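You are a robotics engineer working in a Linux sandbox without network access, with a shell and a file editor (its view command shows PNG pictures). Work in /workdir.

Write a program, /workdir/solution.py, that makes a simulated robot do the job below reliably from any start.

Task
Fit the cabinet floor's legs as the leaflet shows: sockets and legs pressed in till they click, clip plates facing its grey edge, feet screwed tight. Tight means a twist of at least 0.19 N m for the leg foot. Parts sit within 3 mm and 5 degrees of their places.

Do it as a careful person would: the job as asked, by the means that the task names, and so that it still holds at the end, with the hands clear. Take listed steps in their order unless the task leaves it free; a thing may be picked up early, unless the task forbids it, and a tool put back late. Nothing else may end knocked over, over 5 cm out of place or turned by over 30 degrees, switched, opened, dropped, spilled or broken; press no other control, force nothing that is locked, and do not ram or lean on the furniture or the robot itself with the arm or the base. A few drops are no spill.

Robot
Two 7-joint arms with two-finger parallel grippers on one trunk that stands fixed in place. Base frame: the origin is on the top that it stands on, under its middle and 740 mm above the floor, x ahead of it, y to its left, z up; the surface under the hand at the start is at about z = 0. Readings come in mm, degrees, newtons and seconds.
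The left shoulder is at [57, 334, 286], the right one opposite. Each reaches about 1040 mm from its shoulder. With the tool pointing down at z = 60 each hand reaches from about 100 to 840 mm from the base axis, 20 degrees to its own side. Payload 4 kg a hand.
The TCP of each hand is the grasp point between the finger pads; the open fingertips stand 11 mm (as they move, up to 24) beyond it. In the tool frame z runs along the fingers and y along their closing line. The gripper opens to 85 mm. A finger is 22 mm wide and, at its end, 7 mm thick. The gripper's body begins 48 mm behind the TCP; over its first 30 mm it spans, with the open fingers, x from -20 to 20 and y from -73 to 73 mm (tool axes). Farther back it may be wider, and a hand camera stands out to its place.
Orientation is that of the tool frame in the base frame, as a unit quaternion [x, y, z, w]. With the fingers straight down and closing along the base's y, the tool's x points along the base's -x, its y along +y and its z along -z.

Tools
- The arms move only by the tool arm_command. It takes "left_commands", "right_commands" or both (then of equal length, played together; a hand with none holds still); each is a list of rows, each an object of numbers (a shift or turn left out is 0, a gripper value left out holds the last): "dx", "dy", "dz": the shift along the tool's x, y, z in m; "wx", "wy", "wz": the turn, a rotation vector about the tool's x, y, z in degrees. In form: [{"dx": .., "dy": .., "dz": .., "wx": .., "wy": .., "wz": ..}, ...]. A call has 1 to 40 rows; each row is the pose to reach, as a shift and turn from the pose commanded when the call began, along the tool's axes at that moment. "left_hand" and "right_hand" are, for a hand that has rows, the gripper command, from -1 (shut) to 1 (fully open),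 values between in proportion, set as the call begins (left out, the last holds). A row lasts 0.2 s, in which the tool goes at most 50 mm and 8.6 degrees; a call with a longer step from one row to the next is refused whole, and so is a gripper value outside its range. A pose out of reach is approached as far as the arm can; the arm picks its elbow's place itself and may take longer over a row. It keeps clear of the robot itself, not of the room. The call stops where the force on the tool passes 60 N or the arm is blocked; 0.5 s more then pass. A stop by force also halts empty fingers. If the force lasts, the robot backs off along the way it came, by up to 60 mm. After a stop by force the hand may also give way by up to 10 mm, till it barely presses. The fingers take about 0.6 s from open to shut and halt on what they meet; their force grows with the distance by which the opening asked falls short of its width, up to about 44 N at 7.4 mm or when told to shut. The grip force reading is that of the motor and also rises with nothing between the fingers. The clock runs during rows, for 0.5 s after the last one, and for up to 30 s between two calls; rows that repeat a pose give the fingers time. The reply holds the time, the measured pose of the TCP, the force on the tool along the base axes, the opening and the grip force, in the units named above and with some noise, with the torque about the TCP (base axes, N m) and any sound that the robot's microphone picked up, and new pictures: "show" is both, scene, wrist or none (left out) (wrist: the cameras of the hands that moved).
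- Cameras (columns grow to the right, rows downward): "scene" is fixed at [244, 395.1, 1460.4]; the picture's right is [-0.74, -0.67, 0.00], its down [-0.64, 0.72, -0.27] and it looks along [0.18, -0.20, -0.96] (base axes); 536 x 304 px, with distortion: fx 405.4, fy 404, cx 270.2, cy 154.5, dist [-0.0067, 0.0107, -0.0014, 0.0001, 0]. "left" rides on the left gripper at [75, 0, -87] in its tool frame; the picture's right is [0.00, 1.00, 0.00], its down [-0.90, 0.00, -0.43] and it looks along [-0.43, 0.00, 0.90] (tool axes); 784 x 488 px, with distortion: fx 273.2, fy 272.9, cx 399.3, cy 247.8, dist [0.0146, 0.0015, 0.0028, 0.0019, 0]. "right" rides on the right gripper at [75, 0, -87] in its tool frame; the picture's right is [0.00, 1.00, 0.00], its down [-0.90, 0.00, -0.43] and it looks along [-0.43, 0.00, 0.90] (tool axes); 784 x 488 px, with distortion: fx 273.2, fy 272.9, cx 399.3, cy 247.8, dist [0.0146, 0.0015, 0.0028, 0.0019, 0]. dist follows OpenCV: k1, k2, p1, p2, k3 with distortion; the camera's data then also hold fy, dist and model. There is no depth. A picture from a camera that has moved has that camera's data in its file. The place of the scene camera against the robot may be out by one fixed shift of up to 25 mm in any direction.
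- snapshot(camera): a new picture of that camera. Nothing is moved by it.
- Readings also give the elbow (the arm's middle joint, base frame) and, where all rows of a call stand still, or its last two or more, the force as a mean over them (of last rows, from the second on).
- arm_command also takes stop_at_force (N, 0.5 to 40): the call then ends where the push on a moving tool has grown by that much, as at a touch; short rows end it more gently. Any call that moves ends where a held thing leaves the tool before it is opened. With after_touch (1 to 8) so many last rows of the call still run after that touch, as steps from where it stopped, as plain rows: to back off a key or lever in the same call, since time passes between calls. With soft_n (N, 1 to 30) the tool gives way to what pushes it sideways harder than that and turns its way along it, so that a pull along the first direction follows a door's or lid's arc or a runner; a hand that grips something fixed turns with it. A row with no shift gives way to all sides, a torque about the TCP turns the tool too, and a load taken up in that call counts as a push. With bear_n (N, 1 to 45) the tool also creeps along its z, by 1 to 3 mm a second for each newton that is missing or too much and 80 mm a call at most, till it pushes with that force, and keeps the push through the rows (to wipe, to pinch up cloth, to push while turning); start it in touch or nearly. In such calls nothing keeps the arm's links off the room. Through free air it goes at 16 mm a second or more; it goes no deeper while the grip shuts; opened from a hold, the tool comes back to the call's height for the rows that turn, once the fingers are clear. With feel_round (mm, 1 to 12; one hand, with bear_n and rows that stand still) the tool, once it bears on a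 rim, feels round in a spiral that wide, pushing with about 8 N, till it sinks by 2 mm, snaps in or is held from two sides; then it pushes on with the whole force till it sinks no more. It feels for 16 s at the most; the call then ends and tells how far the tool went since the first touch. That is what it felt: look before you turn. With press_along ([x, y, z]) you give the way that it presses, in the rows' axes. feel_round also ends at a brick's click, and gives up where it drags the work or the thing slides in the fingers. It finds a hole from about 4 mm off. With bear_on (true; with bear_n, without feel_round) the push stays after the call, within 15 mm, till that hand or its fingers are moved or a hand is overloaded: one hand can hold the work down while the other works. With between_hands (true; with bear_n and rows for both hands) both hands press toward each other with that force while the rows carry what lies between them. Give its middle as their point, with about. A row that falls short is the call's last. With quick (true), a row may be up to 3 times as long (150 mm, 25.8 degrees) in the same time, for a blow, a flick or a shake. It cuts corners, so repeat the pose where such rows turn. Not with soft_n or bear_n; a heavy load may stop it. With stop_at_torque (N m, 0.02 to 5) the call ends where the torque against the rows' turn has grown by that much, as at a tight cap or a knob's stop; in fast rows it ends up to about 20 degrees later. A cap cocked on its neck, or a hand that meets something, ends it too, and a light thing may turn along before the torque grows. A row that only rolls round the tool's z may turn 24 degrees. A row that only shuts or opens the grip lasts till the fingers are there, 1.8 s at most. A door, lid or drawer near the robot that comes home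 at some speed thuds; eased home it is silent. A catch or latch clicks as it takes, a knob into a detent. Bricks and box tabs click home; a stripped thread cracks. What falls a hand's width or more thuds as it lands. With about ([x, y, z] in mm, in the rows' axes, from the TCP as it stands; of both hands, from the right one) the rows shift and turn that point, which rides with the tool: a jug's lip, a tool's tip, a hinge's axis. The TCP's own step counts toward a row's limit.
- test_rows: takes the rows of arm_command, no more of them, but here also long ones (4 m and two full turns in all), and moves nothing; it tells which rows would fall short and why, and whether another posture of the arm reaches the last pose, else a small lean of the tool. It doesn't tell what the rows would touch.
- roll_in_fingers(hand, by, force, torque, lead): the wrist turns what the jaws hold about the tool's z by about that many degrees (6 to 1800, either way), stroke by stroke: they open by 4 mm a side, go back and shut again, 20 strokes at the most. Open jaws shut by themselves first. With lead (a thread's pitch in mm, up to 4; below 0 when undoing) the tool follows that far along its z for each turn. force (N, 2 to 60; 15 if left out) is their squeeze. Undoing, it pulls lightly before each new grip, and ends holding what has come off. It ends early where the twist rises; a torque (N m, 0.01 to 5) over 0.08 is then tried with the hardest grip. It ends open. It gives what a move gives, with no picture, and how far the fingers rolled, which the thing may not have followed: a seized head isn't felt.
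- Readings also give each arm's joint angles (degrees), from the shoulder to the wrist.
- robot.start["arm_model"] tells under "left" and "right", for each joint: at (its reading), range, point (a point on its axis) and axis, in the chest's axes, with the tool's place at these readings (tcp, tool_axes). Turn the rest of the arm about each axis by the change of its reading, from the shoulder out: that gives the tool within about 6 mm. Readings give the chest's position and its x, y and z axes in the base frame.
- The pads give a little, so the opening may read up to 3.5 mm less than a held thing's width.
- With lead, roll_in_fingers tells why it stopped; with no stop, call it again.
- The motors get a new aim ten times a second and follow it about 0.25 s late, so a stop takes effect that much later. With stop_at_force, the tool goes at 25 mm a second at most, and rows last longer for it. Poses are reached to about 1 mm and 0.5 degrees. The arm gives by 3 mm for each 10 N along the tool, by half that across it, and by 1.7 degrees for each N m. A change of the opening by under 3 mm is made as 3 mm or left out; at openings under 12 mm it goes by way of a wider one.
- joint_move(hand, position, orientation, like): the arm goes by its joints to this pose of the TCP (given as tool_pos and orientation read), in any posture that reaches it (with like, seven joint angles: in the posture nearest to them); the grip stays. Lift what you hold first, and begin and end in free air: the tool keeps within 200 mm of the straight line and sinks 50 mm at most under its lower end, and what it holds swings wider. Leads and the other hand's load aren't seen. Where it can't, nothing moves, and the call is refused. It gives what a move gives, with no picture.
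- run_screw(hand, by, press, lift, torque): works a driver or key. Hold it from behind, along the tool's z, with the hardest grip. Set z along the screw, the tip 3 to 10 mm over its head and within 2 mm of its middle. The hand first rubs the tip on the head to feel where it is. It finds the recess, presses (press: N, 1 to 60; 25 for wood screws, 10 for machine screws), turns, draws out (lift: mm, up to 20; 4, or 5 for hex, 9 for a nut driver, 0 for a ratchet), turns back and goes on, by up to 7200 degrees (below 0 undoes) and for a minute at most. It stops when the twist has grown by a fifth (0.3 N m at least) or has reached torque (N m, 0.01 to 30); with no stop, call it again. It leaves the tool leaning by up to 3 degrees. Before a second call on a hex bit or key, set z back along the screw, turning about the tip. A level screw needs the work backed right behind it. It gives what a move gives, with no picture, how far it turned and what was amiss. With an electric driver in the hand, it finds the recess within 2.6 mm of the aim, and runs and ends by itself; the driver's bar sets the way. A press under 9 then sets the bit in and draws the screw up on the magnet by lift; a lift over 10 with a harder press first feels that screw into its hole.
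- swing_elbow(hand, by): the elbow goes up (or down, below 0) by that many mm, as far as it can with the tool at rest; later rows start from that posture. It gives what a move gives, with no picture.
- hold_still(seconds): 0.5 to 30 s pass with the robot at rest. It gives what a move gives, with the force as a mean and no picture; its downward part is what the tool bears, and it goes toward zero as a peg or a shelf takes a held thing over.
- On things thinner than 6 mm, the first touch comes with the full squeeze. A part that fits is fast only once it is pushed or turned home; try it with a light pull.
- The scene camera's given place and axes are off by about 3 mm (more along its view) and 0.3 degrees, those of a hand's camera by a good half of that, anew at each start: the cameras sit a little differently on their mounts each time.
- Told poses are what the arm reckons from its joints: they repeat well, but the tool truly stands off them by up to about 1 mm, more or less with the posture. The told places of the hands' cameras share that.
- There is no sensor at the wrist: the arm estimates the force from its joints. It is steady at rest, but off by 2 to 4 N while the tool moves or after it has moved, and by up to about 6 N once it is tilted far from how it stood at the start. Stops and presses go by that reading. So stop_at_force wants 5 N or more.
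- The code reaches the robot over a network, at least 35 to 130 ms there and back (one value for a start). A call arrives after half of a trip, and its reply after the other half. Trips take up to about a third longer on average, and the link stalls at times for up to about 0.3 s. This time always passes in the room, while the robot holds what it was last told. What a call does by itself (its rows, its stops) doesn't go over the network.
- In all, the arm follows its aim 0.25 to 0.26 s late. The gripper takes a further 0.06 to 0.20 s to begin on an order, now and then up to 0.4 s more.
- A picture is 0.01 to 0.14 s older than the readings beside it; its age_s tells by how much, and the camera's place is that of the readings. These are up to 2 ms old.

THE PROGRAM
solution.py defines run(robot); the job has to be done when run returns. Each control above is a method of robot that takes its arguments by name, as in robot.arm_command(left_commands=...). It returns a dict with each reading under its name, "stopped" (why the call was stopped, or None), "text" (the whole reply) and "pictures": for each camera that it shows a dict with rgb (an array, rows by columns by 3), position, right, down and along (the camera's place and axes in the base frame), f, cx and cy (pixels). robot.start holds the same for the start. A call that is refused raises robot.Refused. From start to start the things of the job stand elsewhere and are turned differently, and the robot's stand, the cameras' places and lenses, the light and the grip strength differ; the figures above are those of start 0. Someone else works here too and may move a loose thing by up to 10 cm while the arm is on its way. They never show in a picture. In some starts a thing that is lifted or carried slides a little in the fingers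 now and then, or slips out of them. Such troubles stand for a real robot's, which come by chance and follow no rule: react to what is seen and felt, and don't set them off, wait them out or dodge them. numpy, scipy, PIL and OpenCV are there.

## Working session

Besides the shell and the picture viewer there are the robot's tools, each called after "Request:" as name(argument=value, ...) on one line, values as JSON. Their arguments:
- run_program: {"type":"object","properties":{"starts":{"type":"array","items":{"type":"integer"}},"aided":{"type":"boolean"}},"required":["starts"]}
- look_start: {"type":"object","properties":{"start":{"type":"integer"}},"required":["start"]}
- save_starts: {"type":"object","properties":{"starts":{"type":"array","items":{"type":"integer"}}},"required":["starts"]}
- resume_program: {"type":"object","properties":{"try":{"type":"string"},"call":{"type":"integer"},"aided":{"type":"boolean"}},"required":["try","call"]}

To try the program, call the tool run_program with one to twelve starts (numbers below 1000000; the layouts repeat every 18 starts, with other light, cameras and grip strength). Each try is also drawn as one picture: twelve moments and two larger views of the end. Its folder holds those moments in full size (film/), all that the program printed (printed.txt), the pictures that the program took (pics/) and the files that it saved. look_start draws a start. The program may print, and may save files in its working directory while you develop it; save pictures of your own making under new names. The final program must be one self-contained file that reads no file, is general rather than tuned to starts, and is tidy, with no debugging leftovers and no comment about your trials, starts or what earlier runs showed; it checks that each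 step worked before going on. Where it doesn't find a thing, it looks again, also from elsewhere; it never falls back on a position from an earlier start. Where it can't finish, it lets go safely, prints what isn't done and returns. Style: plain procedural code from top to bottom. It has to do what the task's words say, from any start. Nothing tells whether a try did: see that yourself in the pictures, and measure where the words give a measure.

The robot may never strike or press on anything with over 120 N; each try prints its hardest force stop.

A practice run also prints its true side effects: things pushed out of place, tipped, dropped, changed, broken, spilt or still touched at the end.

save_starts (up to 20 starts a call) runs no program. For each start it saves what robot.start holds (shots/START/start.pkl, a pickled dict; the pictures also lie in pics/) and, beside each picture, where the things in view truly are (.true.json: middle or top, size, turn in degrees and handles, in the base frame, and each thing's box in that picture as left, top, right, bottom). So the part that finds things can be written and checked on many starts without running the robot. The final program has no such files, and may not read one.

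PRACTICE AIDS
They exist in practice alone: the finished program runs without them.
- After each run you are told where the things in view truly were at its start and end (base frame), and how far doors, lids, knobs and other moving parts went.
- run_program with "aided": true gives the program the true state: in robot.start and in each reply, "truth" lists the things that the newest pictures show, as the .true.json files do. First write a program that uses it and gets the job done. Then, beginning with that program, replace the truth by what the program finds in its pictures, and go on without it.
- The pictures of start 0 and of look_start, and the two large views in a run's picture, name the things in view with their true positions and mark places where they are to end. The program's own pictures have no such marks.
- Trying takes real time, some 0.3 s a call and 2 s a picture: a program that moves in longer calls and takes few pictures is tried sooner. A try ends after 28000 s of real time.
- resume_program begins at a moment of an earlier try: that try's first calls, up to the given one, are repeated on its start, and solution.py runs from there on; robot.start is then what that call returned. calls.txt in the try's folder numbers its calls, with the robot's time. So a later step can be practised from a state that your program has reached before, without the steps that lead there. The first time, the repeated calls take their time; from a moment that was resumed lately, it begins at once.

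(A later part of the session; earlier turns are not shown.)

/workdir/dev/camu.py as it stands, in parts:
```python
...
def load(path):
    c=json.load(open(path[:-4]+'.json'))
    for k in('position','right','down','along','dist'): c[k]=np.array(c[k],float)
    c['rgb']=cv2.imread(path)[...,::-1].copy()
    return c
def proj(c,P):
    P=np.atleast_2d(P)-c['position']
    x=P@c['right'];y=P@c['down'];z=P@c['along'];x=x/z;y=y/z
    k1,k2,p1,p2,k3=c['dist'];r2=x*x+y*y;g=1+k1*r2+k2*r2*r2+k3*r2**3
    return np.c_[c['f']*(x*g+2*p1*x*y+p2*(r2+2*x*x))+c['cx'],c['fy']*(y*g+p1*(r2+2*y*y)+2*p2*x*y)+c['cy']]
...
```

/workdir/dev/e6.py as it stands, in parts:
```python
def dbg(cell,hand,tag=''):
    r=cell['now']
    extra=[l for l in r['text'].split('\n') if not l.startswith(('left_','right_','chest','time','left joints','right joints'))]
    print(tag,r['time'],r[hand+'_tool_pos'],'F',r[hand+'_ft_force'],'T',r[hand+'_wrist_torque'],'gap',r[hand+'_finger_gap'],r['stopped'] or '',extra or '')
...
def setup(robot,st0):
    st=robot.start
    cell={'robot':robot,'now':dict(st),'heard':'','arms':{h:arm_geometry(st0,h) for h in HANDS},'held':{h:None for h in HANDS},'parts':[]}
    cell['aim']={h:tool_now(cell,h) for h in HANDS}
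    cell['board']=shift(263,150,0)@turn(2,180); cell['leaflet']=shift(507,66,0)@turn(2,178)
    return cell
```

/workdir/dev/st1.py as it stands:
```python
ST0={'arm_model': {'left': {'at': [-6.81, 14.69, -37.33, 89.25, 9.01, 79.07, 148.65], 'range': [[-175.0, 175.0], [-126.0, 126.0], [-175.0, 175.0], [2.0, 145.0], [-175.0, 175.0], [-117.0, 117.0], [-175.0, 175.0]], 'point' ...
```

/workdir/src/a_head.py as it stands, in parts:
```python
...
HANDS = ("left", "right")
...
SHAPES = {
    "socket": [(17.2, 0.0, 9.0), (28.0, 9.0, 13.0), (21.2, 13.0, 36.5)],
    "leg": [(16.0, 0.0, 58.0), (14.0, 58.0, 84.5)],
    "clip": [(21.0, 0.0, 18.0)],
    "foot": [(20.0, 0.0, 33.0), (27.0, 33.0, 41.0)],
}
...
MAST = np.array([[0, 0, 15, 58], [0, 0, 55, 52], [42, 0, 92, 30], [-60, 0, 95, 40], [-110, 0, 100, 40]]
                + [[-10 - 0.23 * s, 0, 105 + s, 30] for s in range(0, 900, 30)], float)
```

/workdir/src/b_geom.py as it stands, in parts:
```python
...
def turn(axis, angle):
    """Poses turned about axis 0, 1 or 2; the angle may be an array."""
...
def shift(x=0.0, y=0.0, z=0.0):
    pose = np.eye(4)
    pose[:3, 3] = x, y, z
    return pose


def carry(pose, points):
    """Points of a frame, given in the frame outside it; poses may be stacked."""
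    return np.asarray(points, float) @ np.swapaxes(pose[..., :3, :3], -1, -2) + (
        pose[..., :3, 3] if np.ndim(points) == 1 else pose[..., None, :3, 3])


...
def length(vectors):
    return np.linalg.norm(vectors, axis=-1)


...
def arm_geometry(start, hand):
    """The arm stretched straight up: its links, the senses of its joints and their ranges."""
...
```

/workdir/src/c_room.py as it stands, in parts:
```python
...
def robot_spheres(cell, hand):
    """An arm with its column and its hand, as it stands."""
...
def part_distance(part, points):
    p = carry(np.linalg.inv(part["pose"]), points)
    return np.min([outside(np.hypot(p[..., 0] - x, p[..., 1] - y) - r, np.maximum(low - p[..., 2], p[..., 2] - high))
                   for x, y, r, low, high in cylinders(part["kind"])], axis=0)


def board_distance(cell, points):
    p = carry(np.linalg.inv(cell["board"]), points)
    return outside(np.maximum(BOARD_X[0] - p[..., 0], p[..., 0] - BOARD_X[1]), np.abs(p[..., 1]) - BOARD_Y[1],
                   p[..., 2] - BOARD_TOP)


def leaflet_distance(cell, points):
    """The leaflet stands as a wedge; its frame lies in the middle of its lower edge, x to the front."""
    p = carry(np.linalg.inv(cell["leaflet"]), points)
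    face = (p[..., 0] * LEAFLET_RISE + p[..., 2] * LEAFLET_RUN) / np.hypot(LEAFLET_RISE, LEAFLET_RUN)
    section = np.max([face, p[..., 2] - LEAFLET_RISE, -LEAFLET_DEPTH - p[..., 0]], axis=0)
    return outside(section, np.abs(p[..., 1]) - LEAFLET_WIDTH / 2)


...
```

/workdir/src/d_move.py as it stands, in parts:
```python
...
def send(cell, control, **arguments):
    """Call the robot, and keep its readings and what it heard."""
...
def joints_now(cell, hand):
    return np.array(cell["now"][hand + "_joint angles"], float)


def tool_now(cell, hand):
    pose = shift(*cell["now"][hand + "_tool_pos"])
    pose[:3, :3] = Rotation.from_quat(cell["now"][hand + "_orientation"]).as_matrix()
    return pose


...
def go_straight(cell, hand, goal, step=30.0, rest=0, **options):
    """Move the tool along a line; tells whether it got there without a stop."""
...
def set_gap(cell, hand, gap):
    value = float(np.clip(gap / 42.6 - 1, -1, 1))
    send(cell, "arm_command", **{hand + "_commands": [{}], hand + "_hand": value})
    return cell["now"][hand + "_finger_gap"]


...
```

View /workdir/tmp/a.png

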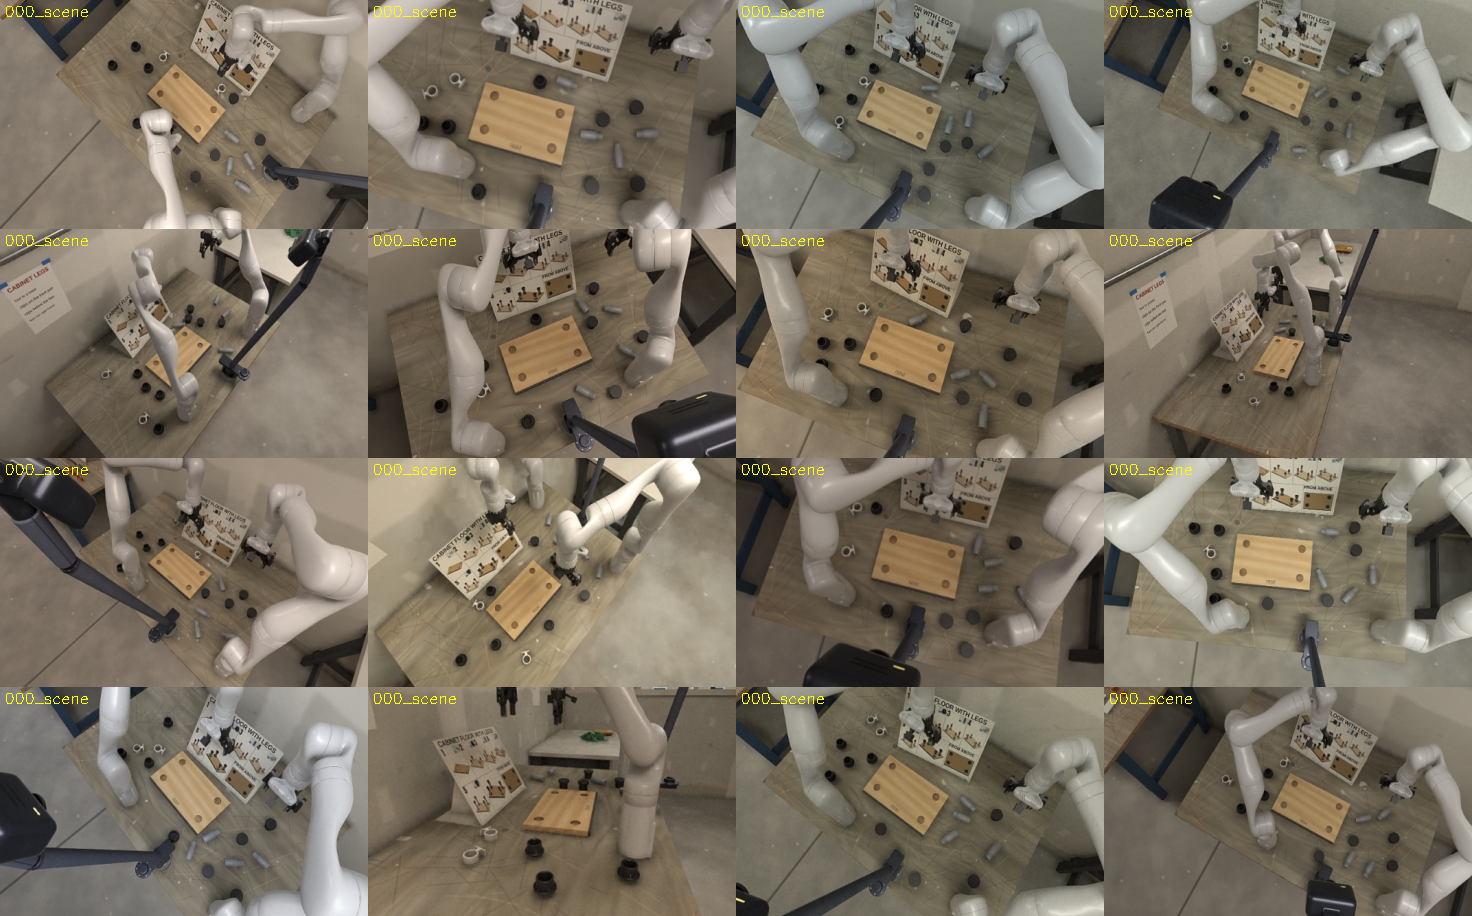

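```bash
cd /workdir && cat > dev/lib.py <<'E'
import pickle, json, glob, sys, os, time
def build(*names):
    g={}
    src=''.join(open('/workdir/src/'+n).read() for n in sorted(os.listdir('/workdir/src')) if n.endswith('.py'))
    open('/workdir/tmp/sol_build.py','w').write(src)
    sys.path.insert(0,'/workdir/tmp')
    import sol_build
    return sol_build
S=build()
globals().update({k:v for k,v in vars(S).items() if not k.startswith('__')})
exec(open('/workdir/dev/truth.py').read())
STARTS=[0,1,3,4,5,6,7,8,9,10,12,13,14,15,16,17]
def shot_cell(s,with_truth=True):
    st=pickle.load(open(f'/workdir/shots/{s}/start.pkl','rb'))
    things={}
    for c in('scene','left','right'):
        for t in json.load(open(f'/workdir/shots/{s}/pics/000_{c}.true.json'))['things']: things[(t['name'],tuple(t['centre']))]=t
    cell={'robot':None,'now':dict(st),'heard':'','arms':{h:arm_geometry(st,h) for h in HANDS},'held':{h:None for h in HANDS},'parts':[],'board':None,'leaflet':None,
          'mount':{c:np.eye(4) for c in ('scene','left','right')}}
    cell['rest']={h:joints_now(cell,h) for h in HANDS}
    truth=true_world(things.values())
    if with_truth: cell.update(truth)
    return cell,st,truth
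E
cat > dev/truth.py <<'E'
def true_part(t):
    kind=t['name'].split()[-1]; c=np.array(t['centre'],float); yaw=t['yaw']
    h=SHAPES[kind][-1][2]
    if kind=='leg' and t['tilt']>60: pose=shift(*c)@turn(2,yaw)@turn(1,90)@shift(0,0,-h/2)
    elif kind=='clip': pose=shift(*c)@turn(2,yaw-90)@shift(-7.5,0,-h/2)
    else: pose=shift(*c)@shift(0,0,-h/2)
    if abs(t['foot_top_z'][0])<0.6 and t['tilt']==0: pose[2,3]=0
    return {'kind':kind,'pose':pose,'tilt':t['tilt'],'place':None}
def true_world(things):
    w={'parts':[]}
    for t in things:
        c=t['centre']
        if t['name']=='cabinet floor': w['board']=shift(c[0],c[1],0)@turn(2,t['yaw']-90)@shift(-6,0,0)
        elif t['name']=='leaflet': w['leaflet']=shift(c[0],c[1],0)@turn(2,t['yaw']-90)@shift(96.5,0,0)
        else: w['parts'].append(true_part(t))
    return w
E
cat > tmp/col.py <<'E'
exec(open('/workdir/dev/lib.py').read())
sys.path.insert(0,'/workdir/dev'); import camu
out={k:[] for k in list(SHAPES)+['table','board','paper']}
def feat(rgb):
    L=np.log(rgb.astype(np.float32)+8)
    return np.stack([L.mean(-1),L[...,2]-(L[...,0]+L[...,1])/2,L[...,0]-L[...,1]],-1)
for s in STARTS:
    cell,st,truth=shot_cell(s)
    for cam in HANDS:
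        c=st['pictures'][cam]; F=feat(cv2.GaussianBlur(c['rgb'],(0,0),1.0))
        sph=np.vstack([MAST]+[robot_spheres(cell,h) for h in HANDS]); sph=sph[length(sph[:,:3]-c['position'])>sph[:,3]+25]
        def samp(P):
            d=P-c['position']; ok=d@c['along']>0.5*length(d); P=P[ok]; d=d[ok]/length(d[ok])[:,None]
            v=sph[:,:3]-c['position']; t=d@v.T; hid=((t>0)&((v**2).sum(1)-t**2<(sph[:,3]+4)**2)).any(1)
            ts=np.linspace(0.02,1,30)[:,None,None]; hid|=(leaflet_distance(cell,P+ts*(c['position']-P))<0).any(0)
            uv=np.round(camu.proj(c,P[~hid])).astype(int) if (~hid).any() else np.zeros((0,2),int); ok=(uv[:,0]>=0)&(uv[:,0]<784)&(uv[:,1]>=0)&(uv[:,1]<488)
            return F[uv[ok,1],uv[ok,0]]
        r=np.random.default_rng(0)
        P=carry(cell['board'],np.c_[r.uniform(-330,200,6000),r.uniform(-520,520,6000),np.zeros(6000)])
        P=P[(board_distance(cell,P)>15)&(leaflet_distance(cell,P)>15)&(np.min([part_distance(p,P) for p in cell['parts']],0)>25)]
        T=samp(P); ref=np.median(T,0); out['table'].append(T-ref)
        B=samp(carry(cell['board'],np.c_[r.uniform(-100,100,600),r.uniform(-110,110,600),np.full(600,20)])); out['board'].append(B-ref)
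        B=samp(carry(cell['leaflet']@turn(1,-27),np.c_[np.full(300,3),r.uniform(-200,200,300),r.uniform(2,12,300)])); out['paper'].append(B-ref)
        print(s,cam,ref.round(2),end=' | ')
        for p in cell['parts']:
            a=r.uniform(0,6.3,100); k=p['kind']
            if k=='clip': Q=np.c_[18.7*np.cos(a),18.7*np.sin(a),np.full(100,17)]
            else:
                rr=r.uniform(0,1,100)**.5*(13 if k=='leg' else 18); Q=np.c_[rr*np.cos(a),rr*np.sin(a),r.uniform(8,SHAPES[k][-1][2]-4,100)]
            V=samp(carry(p['pose'],Q))
            if len(V)>90: out[k].append(V-ref)
print()
for k,v in out.items():
    V=np.vstack(v); print(k,len(v)); print(np.percentile(V,[1,5,25,50,75,95,99],axis=0).T.round(2))
E
python3 tmp/col.py
```

```text
0 left [ 4.75 -0.23  0.09] | 0 right [ 4.94 -0.22  0.09] | 1 left [ 5.01 -0.23  0.09] | 1 right [ 4.83 -0.22  0.09] | 3 left [ 4.64 -0.22  0.07] | 3 right [ 4.61 -0.25  0.1 ] | 4 left [ 4.81 -0.3   0.15] | 4 right [ 4.81 -0.23  0.08] | 5 left [ 4.88 -0.22  0.09] | 5 right [ 4.86 -0.24  0.11] | 6 left [ 4.79 -0.26  0.13] | 6 right [ 4.91 -0.27  0.11] | 7 left [ 4.61 -0.34  0.14] | 7 right [ 4.8  -0.24  0.06] | 8 left [ 4.87 -0.28  0.14] | 8 right [ 4.83 -0.21  0.06] | 9 left [ 4.68 -0.19  0.06] | 9 right [ 4.8  -0.32  0.18] | 10 left [ 4.81 -0.23  0.07] | 10 right [ 4.93 -0.29  0.11] | 12 left [ 4.56 -0.24  0.09] | 12 right [ 4.79 -0.23  0.06] | 13 left [ 4.78 -0.22  0.06] | 13 right [ 5.01 -0.25  0.1 ] | 14 left [ 4.68 -0.13  0.05] | 14 right [ 4.83 -0.15  0.06] | 15 left [ 4.66 -0.22  0.05] | 15 right [ 4.75 -0.22  0.07] | 16 left [ 4.47 -0.23  0.08] | 16 right [ 4.73 -0.25  0.08] | 17 left [ 4.68 -0.23  0.1 ] | 17 right [ 4.79 -0.28  0.14] | 
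socket 28
[[-2.42 -2.17 -1.66 -1.32 -1.08 -0.71 -0.48]
 [ 0.02  0.06  0.12  0.15  0.18  0.22  0.26]
 [-0.11 -0.08 -0.06 -0.04 -0.02  0.01  0.04]]
leg 53
[[-0.64 -0.34 -0.04  0.07  0.14  0.25  0.32]
 [ 0.04  0.13  0.18  0.19  0.19  0.2   0.21]
 [-0.09 -0.08 -0.07 -0.07 -0.06 -0.04 -0.01]]
clip 24
[[-0.52 -0.29  0.18  0.33  0.42  0.52  0.56]
 [ 0.01  0.04  0.09  0.11  0.12  0.13  0.14]
 [-0.06 -0.05 -0.04 -0.04 -0.03 -0.01  0.  ]]
foot 49
[[-1.5  -1.26 -0.8  -0.7  -0.54 -0.32 -0.15]
 [ 0.03  0.08  0.16  0.17  0.18  0.19  0.19]
 [-0.08 -0.06 -0.05 -0.04 -0.03 -0.01  0.01]]
table 32
[[-0.36 -0.19 -0.06  0.    0.05  0.14  0.23]
 [-0.05 -0.03 -0.01  0.    0.01  0.03  0.09]
 [-0.03 -0.02 -0.01  0.    0.01  0.02  0.04]]
board 32
[[ 0.01  0.1   0.25  0.3   0.35  0.39  0.42]
 [-0.26 -0.24 -0.21 -0.18 -0.16 -0.13 -0.11]
 [ 0.05  0.08  0.09  0.1   0.11  0.12  0.13]]
paper 32
[[-0.3  -0.22  0.01  0.24  0.32  0.39  0.42]
 [-0.    0.01  0.06  0.09  0.1   0.11  0.12]
 [-0.05 -0.05 -0.04 -0.03 -0.02 -0.    0.01]]
```

```bash
cd /workdir && cat > dev/e10.py <<'E'
def run(robot):
    cell=setup(robot,ST0); H=[328,15]; A=np.array
    hand='right'
    def show():
        dbg(cell,hand); print(joints_now(cell,hand).round())
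        r=robot.snapshot(camera='left')
        print([(t['name'],t['centre'],t['yaw']) for t in r['truth'] if np.hypot(t['centre'][0]-H[0],t['centre'][1]-H[1])<40 or 'floor' in t['name']])
    set_gap(cell,hand,66)
    go_straight(cell,hand,cell['aim'][hand]@turn(2,-170)); show()
    send(cell,'roll_in_fingers',hand='right',by=1300,force=20,torque=0.3,lead=3.0); show()
    cell['aim'][hand]=tool_now(cell,hand)
    set_gap(cell,hand,0)
    for k in range(14):
        go_straight(cell,hand,cell['aim'][hand]@turn(2,-1.0),rest=4)
        print(k,cell['now']['right_wrist_torque'][2],end=';')
    show()
E
cat src/a_head.py src/b_geom.py src/c_room.py src/d_move.py dev/st1.py dev/e6.py dev/e10.py dev/logwrap.py > solution.py
python3 - <<'E'
import pickle
for S in [0,1,3,4,5,6,7,8,9,10,12,13,14,15,16,17]:
    s=pickle.load(open(f'shots/{S}/start.pkl','rb'))
    print(S,[(c['f'],c.get('model'),c['rgb'].shape[:2],None if 'dist' not in c else c['dist'][0]) for c in s['pictures'].values()])
E
```

```text
0 [(405.4, 'radial', (304, 536), np.float64(-0.0067)), (273.2, 'radial', (488, 784), np.float64(0.0146)), (273.2, 'radial', (488, 784), np.float64(0.0146))]
1 [(404.9, 'radial', (304, 536), np.float64(-0.0067)), (273.2, 'radial', (488, 784), np.float64(0.0146)), (273.2, 'radial', (488, 784), np.float64(0.0146))]
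3 [(321.9, 'radial', (304, 536), np.float64(-0.0067)), (273.2, 'radial', (488, 784), np.float64(0.0146)), (273.2, 'radial', (488, 784), np.float64(0.0146))]
4 [(275.4, 'radial', (304, 536), np.float64(-0.0067)), (273.2, 'radial', (488, 784), np.float64(0.0146)), (273.2, 'radial', (488, 784), np.float64(0.0146))]
5 [(342.6, 'radial', (304, 536), np.float64(-0.0067)), (273.2, 'radial', (488, 784), np.float64(0.0146)), (273.2, 'radial', (488, 784), np.float64(0.0146))]
6 [(364.4, 'radial', (304, 536), np.float64(-0.0067)), (273.2, 'radial', (488, 784), np.float64(0.0146)), (273.2, 'radial', (488, 784), np.float64(0.0146))]
7 [(364.4, 'radial', (304, 536), np.float64(-0.0067)), (273.2, 'radial', (488, 784), np.float64(0.0146)), (273.2, 'radial', (488, 784), np.float64(0.0146))]
8 [(405.4, 'radial', (304, 536), np.float64(-0.0067)), (273.2, 'radial', (488, 784), np.float64(0.0146)), (273.2, 'radial', (488, 784), np.float64(0.0146))]
9 [(254.7, 'radial', (304, 536), np.float64(-0.0067)), (273.2, 'radial', (488, 784), np.float64(0.0146)), (273.2, 'radial', (488, 784), np.float64(0.0146))]
10 [(303.9, 'radial', (304, 536), np.float64(-0.0067)), (273.2, 'radial', (488, 784), np.float64(0.0146)), (273.2, 'radial', (488, 784), np.float64(0.0146))]
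12 [(375.1, 'radial', (304, 536), np.float64(-0.0067)), (273.2, 'radial', (488, 784), np.float64(0.0146)), (273.2, 'radial', (488, 784), np.float64(0.0146))]
13 [(335.5, 'radial', (304, 536), np.float64(-0.0067)), (273.2, 'radial', (488, 784), np.float64(0.0146)), (273.2, 'radial', (488, 784), np.float64(0.0146))]
14 [(332.4, 'radial', (304, 536), np.float64(-0.0067)), (273.2, 'radial', (488, 784), np.float64(0.0146)), (273.2, 'radial', (488, 784), np.float64(0.0146))]
15 [(382.4, 'radial', (304, 536), np.float64(-0.0067)), (273.2, 'radial', (488, 784), np.float64(0.0146)), (273.2, 'radial', (488, 784), np.float64(0.0146))]
16 [(331.4, 'radial', (304, 536), np.float64(-0.0067)), (273.2, 'radial', (488, 784), np.float64(0.0146)), (273.2, 'radial', (488, 784), np.float64(0.0146))]
17 [(405.4, 'radial', (304, 536), np.float64(-0.0067)), (273.2, 'radial', (488, 784), np.float64(0.0146)), (273.2, 'radial', (488, 784), np.float64(0.0146))]
```

Request:
resume_program(try="012_start1", call=105, aided=true)

```text
start 1: the program ran to its end; ended at 262 s after 21 calls; force stops 0; side effects: legs foot2 is still touched; picture: runs/017_start1/film.png
truly, at the start (base frame, mm): toe kick clip middle [352.0, 455.0, 9.0], turned -18.0 degrees; toe kick clip middle [280.0, 541.0, 9.0], turned -144.0 degrees; leg socket middle [173.0, 425.0, 18.0], turned -14.0 degrees; cabinet leg middle [283.0, -122.0, 16.0], turned -82.0 degrees; leg foot middle [160.0, -321.0, 21.0], turned -59.0 degrees; leg socket middle [160.0, 532.0, 18.0], turned 30.0 degrees; cabinet leg middle [451.0, 16.0, 16.0], turned -96.0 degrees; leg foot middle [109.0, -160.0, 21.0], turned -123.0 degrees; leg socket middle [428.0, 123.0, 18.0], turned 137.0 degrees; cabinet leg middle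 [343.0, -328.0, 16.0], turned 108.0 degrees; leg foot middle [423.0, -269.0, 21.0], turned 161.0 degrees; leg socket middle [-12.0, 241.0, 18.0], turned 29.0 degrees; cabinet leg middle [237.0, -238.0, 16.0], turned 17.0 degrees; leg foot middle [345.0, -152.0, 21.0], turned -32.0 degrees; leaflet middle [603.0, 63.0, 133.0], turned -92.0 degrees; cabinet floor middle [257.0, 150.0, 10.0], turned -90.0 degrees
truly, at the end (base frame, mm): toe kick clip middle [322.0, 12.0, 56.0], turned -71.0 degrees; toe kick clip middle [280.0, 541.0, 9.0], turned -144.0 degrees; leg socket middle [173.0, 425.0, 18.0], turned -14.0 degrees; cabinet leg middle [283.0, -122.0, 16.0], turned -82.0 degrees; leg foot middle [160.0, -321.0, 21.0], turned -59.0 degrees; leg socket middle [160.0, 532.0, 18.0], turned 30.0 degrees; cabinet leg middle [451.0, 16.0, 16.0], turned -96.0 degrees; leg foot middle [109.0, -160.0, 21.0], turned -123.0 degrees; leg socket middle [329.0, 15.0, 29.0], turned 120.0 degrees; cabinet leg middle [343.0, -328.0, 16.0], turned 108.0 degrees; leg foot middle [329.0, 15.0, 104.0], turned -91.0 degrees; leg socket middle [-12.0, 241.0, 18.0], turned 29.0 degrees; cabinet leg middle [329.0, 15.0, 67.0], turned -45.0 degrees; leg foot middle [345.0, -152.0, 21.0], turned -32.0 degrees; cabinet floor middle [257.0, 150.0, 10.0], turned -90.0 degrees; leaflet middle [603.0, 63.0, 133.0], turned -92.0 degrees
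 172.7 [328.8, 14.7, 137.1] F [-0.4, -0.4, 1.3] T [0.09, -0.04, 0.07] gap 66.5  
[ 21.  38. -47. 102.  33.  55. 103.]
[('toe kick clip', [322.0, 12.0, 56.0], -71.0), ('leg socket', [329.0, 15.0, 29.0], 120.0), ('leg foot', [329.0, 15.0, 113.0], -154.0), ('cabinet leg', [329.0, 15.0, 67.0], -45.0), ('cabinet floor', [257.0, 150.0, 10.0], -90.0)]
 238.2 [329.1, 15.1, 130.5] F [-0.7, 0.1, 1.2] T [0.08, -0.12, 0.02] gap 66.0  ['fingers rolled: 1030.0', 'strokes: 6']
[  74.   32.   33.  104.  -22.   51. -156.]
[('toe kick clip', [322.0, 12.0, 56.0], -71.0), ('leg socket', [329.0, 15.0, 29.0], 120.0), ('leg foot', [329.0, 15.0, 104.0], -104.0), ('cabinet leg', [329.0, 15.0, 67.0], -45.0), ('cabinet floor', [257.0, 150.0, 10.0], -90.0)]
0 -0.02;1 -0.04;2 -0.05;3 -0.06;4 -0.01;5 -0.05;6 0.02;7 -0.12;8 -0.17;9 -0.2;10 -0.05;11 -0.07;12 -0.16;13 -0.07; 261.6 [329.3, 15.2, 130.9] F [-2.2, -1.6, 3.7] T [0.24, -0.33, -0.07] gap 54.0  
[  71.   31.   29.  104.  -20.   50. -145.]
[('toe kick clip', [322.0, 12.0, 56.0], -71.0), ('leg socket', [329.0, 15.0, 29.0], 120.0), ('leg foot', [329.0, 15.0, 104.0], -91.0), ('cabinet leg', [329.0, 15.0, 67.0], -45.0), ('cabinet floor', [257.0, 150.0, 10.0], -90.0)]
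```

```bash
cd /workdir && sed -n 104,112p runs/017_start1/calls.txt; cat > dev/e11.py <<'E'
def run(robot):
    cell=setup(robot,ST0); H=[328,15]; A=np.array
    hand='right'
    def show():
        r=robot.snapshot(camera='left')
        return [(t['centre'],t['yaw']) for t in r['truth'] if np.hypot(t['centre'][0]-H[0],t['centre'][1]-H[1])<40 and 'foot' in t['name'] or 'floor' in t['name']]
    r=send(cell,'roll_in_fingers',hand='right',by=600,force=20,torque=0.33,lead=3.0); dbg(cell,hand); print(show()); print({k:v for k,v in r.items() if not k.startswith(('left','right','chest','text'))})
    cell['aim'][hand]=tool_now(cell,hand)
    def tz(): return np.mean([send(cell,'hold_still',seconds=0.5)['right_wrist_torque'][2] for _ in range(5)]).round(2)
    print('open',tz())
    set_gap(cell,hand,0)
    print('shut',tz())
    for k in range(10):
        go_straight(cell,hand,cell['aim'][hand]@turn(2,-0.8),rest=2)
        print(k,tz(),show() if k%2 else '')
E
cat src/a_head.py src/b_geom.py src/c_room.py src/d_move.py dev/st1.py dev/e6.py dev/e11.py > solution.py
```

```text
104 162.2 s snapshot
105 166.6 s arm_command
106 167.7 s arm_command
107 172.7 s arm_command
108 172.8 s snapshot
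109 238.2 s roll_in_fingers
110 238.3 s snapshot
111 239.9 s arm_command
112 241.4 s arm_command
```

Request:
resume_program(try="017_start1", call=109, aided=true)

```text
start 1: the program ran to its end; ended at 338 s after 78 calls; force stops 0; side effects: legs foot2 is still touched; picture: runs/018_start1/film.png
truly, at the start (base frame, mm): toe kick clip middle [352.0, 455.0, 9.0], turned -18.0 degrees; toe kick clip middle [280.0, 541.0, 9.0], turned -144.0 degrees; leg socket middle [173.0, 425.0, 18.0], turned -14.0 degrees; cabinet leg middle [283.0, -122.0, 16.0], turned -82.0 degrees; leg foot middle [160.0, -321.0, 21.0], turned -59.0 degrees; leg socket middle [160.0, 532.0, 18.0], turned 30.0 degrees; cabinet leg middle [451.0, 16.0, 16.0], turned -96.0 degrees; leg foot middle [109.0, -160.0, 21.0], turned -123.0 degrees; leg socket middle [428.0, 123.0, 18.0], turned 137.0 degrees; cabinet leg middle [343.0, -328.0, 16.0], turned 108.0 degrees; leg foot middle [423.0, -269.0, 21.0], turned 161.0 degrees; leg socket middle [-12.0, 241.0, 18.0], turned 29.0 degrees; cabinet leg middle [237.0, -238.0, 16.0], turned 17.0 degrees; leg foot middle [345.0, -152.0, 21.0], turned -32.0 degrees; leaflet middle [603.0, 63.0, 133.0], turned -92.0 degrees; cabinet floor middle [257.0, 150.0, 10.0], turned -90.0 degrees
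truly, at the end (base frame, mm): toe kick clip middle [320.0, 12.0, 56.0], turned -71.0 degrees; toe kick clip middle [280.0, 541.0, 9.0], turned -144.0 degrees; leg socket middle [173.0, 425.0, 18.0], turned -14.0 degrees; cabinet leg middle [283.0, -122.0, 16.0], turned -82.0 degrees; leg foot middle [160.0, -321.0, 21.0], turned -59.0 degrees; leg socket middle [160.0, 532.0, 18.0], turned 30.0 degrees; cabinet leg middle [451.0, 16.0, 16.0], turned -96.0 degrees; leg foot middle [109.0, -160.0, 21.0], turned -123.0 degrees; leg socket middle [327.0, 15.0, 29.0], turned 119.0 degrees; cabinet leg middle [343.0, -328.0, 16.0], turned 108.0 degrees; leg foot middle [327.0, 15.0, 104.0], turned -147.0 degrees; leg socket middle [-12.0, 241.0, 18.0], turned 29.0 degrees; cabinet leg middle [327.0, 15.0, 67.0], turned -45.0 degrees; leg foot middle [345.0, -152.0, 21.0], turned -32.0 degrees; cabinet floor middle [257.0, 150.0, 10.0], turned -91.0 degrees; leaflet middle [603.0, 63.0, 133.0], turned -92.0 degrees
 {'name': 'toe kick clip', 'centre': [280.0, 541.0, 9.0], 'size': [42.0, 57.0, 18.0], 'yaw': -144.0, 'tilt': 0, 'foot_top_z': [0.0, 18.0]}, {'name': 'leg socket', 'centre': [173.0, 425.0, 18.0], 'size': [56.0, 56.0, 36.0], 'yaw': -14.0, 'tilt': 0, 'foot_top_z': [0.0, 37.0]}, {'name': 'cabinet leg', 'centre': [283.0, -122.0, 16.0], 'size': [32.0, 32.0, 84.0], 'yaw': -82.0, 'tilt': 90, 'foot_top_z': [0.0, 32.0]}, {'name': 'leg foot', 'centre': [160.0, -321.0, 21.0], 'size': [54.0, 54.0, 41.0], 'yaw': -59.0, 'tilt': 0, 'foot_top_z': [0.0, 41.0]}, {'name': 'leg socket', 'centre': [160.0, 532.0, 18.0], 'size': [56.0, 56.0, 36.0], 'yaw': 30.0, 'tilt': 0, 'foot_top_z': [0.0, 37.0]}, {'name': 'cabinet leg', 'centre': [451.0, 16.0, 16.0], 'size': [32.0, 32.0, 84.0], 'yaw':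 -96.0, 'tilt': 90, 'foot_top_z': [0.0, 32.0]}, {'name': 'leg foot', 'centre': [109.0, -160.0, 21.0], 'size': [54.0, 54.0, 41.0], 'yaw': -123.0, 'tilt': 0, 'foot_top_z': [0.0, 41.0]}, {'name': 'leg socket', 'centre': [327.0, 15.0, 29.0], 'size': [56.0, 56.0, 36.0], 'yaw': 119.0, 'tilt': 0, 'foot_top_z': [11.0, 47.0]}, {'name': 'cabinet leg', 'centre': [343.0, -328.0, 16.0], 'size': [32.0, 32.0, 84.0], 'yaw': 108.0, 'tilt': 90, 'foot_top_z': [0.0, 32.0]}, {'name': 'leg foot', 'centre': [327.0, 15.0, 104.0], 'size': [54.0, 54.0, 41.0], 'yaw': -154.0, 'tilt': 0, 'foot_top_z': [83.0, 124.0]}, {'name': 'leg socket', 'centre': [-12.0, 241.0, 18.0], 'size': [56.0, 56.0, 36.0], 'yaw': 29.0, 'tilt': 0, 'foot_top_z': [0.0, 37.0]}, {'name': 'cabinet leg', 'centre': [327.0, 15.0, 67.0], 'size': [32.0, 32.0, 84.0], 'yaw': -45.0, 'tilt': 0, 'foot_top_z': [25.0, 109.0]}, {'name': 'leg foot', 'centre': [345.0, -152.0, 21.0], 'size': [54.0, 54.0, 41.0], 'yaw': -32.0, 'tilt': 0, 'foot_top_z': [0.0, 41.0]}, {'name': 'cabinet floor', 'centre': [257.0, 150.0, 10.0], 'size': [370.0, 228.0, 20.0], 'yaw': -91.0, 'tilt': 0, 'foot_top_z': [0.0, 20.0]}, {'name': 'leaflet', 'centre': [603.0, 63.0, 133.0], 'size': [420.0, 193.0, 265.0], 'yaw': -92.0, 'tilt': 0, 'foot_top_z': [0.0, 265.0]}], 'pictures': {}}
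open -0.07
shut -0.06
0 -0.49 
1 -0.37 [([327.0, 15.0, 104.0], -153.0), ([257.0, 150.0, 10.0], -91.0)]
2 -0.46 
3 -0.34 [([327.0, 15.0, 104.0], -151.0), ([257.0, 150.0, 10.0], -91.0)]
4 -0.41 
5 -0.35 [([327.0, 15.0, 104.0], -150.0), ([257.0, 150.0, 10.0], -91.0)]
6 -0.39 
7 -0.35 [([327.0, 15.0, 104.0], -148.0), ([257.0, 150.0, 10.0], -91.0)]
8 -0.35 
9 -0.35 [([327.0, 15.0, 104.0], -147.0), ([257.0, 150.0, 10.0], -91.0)]
```

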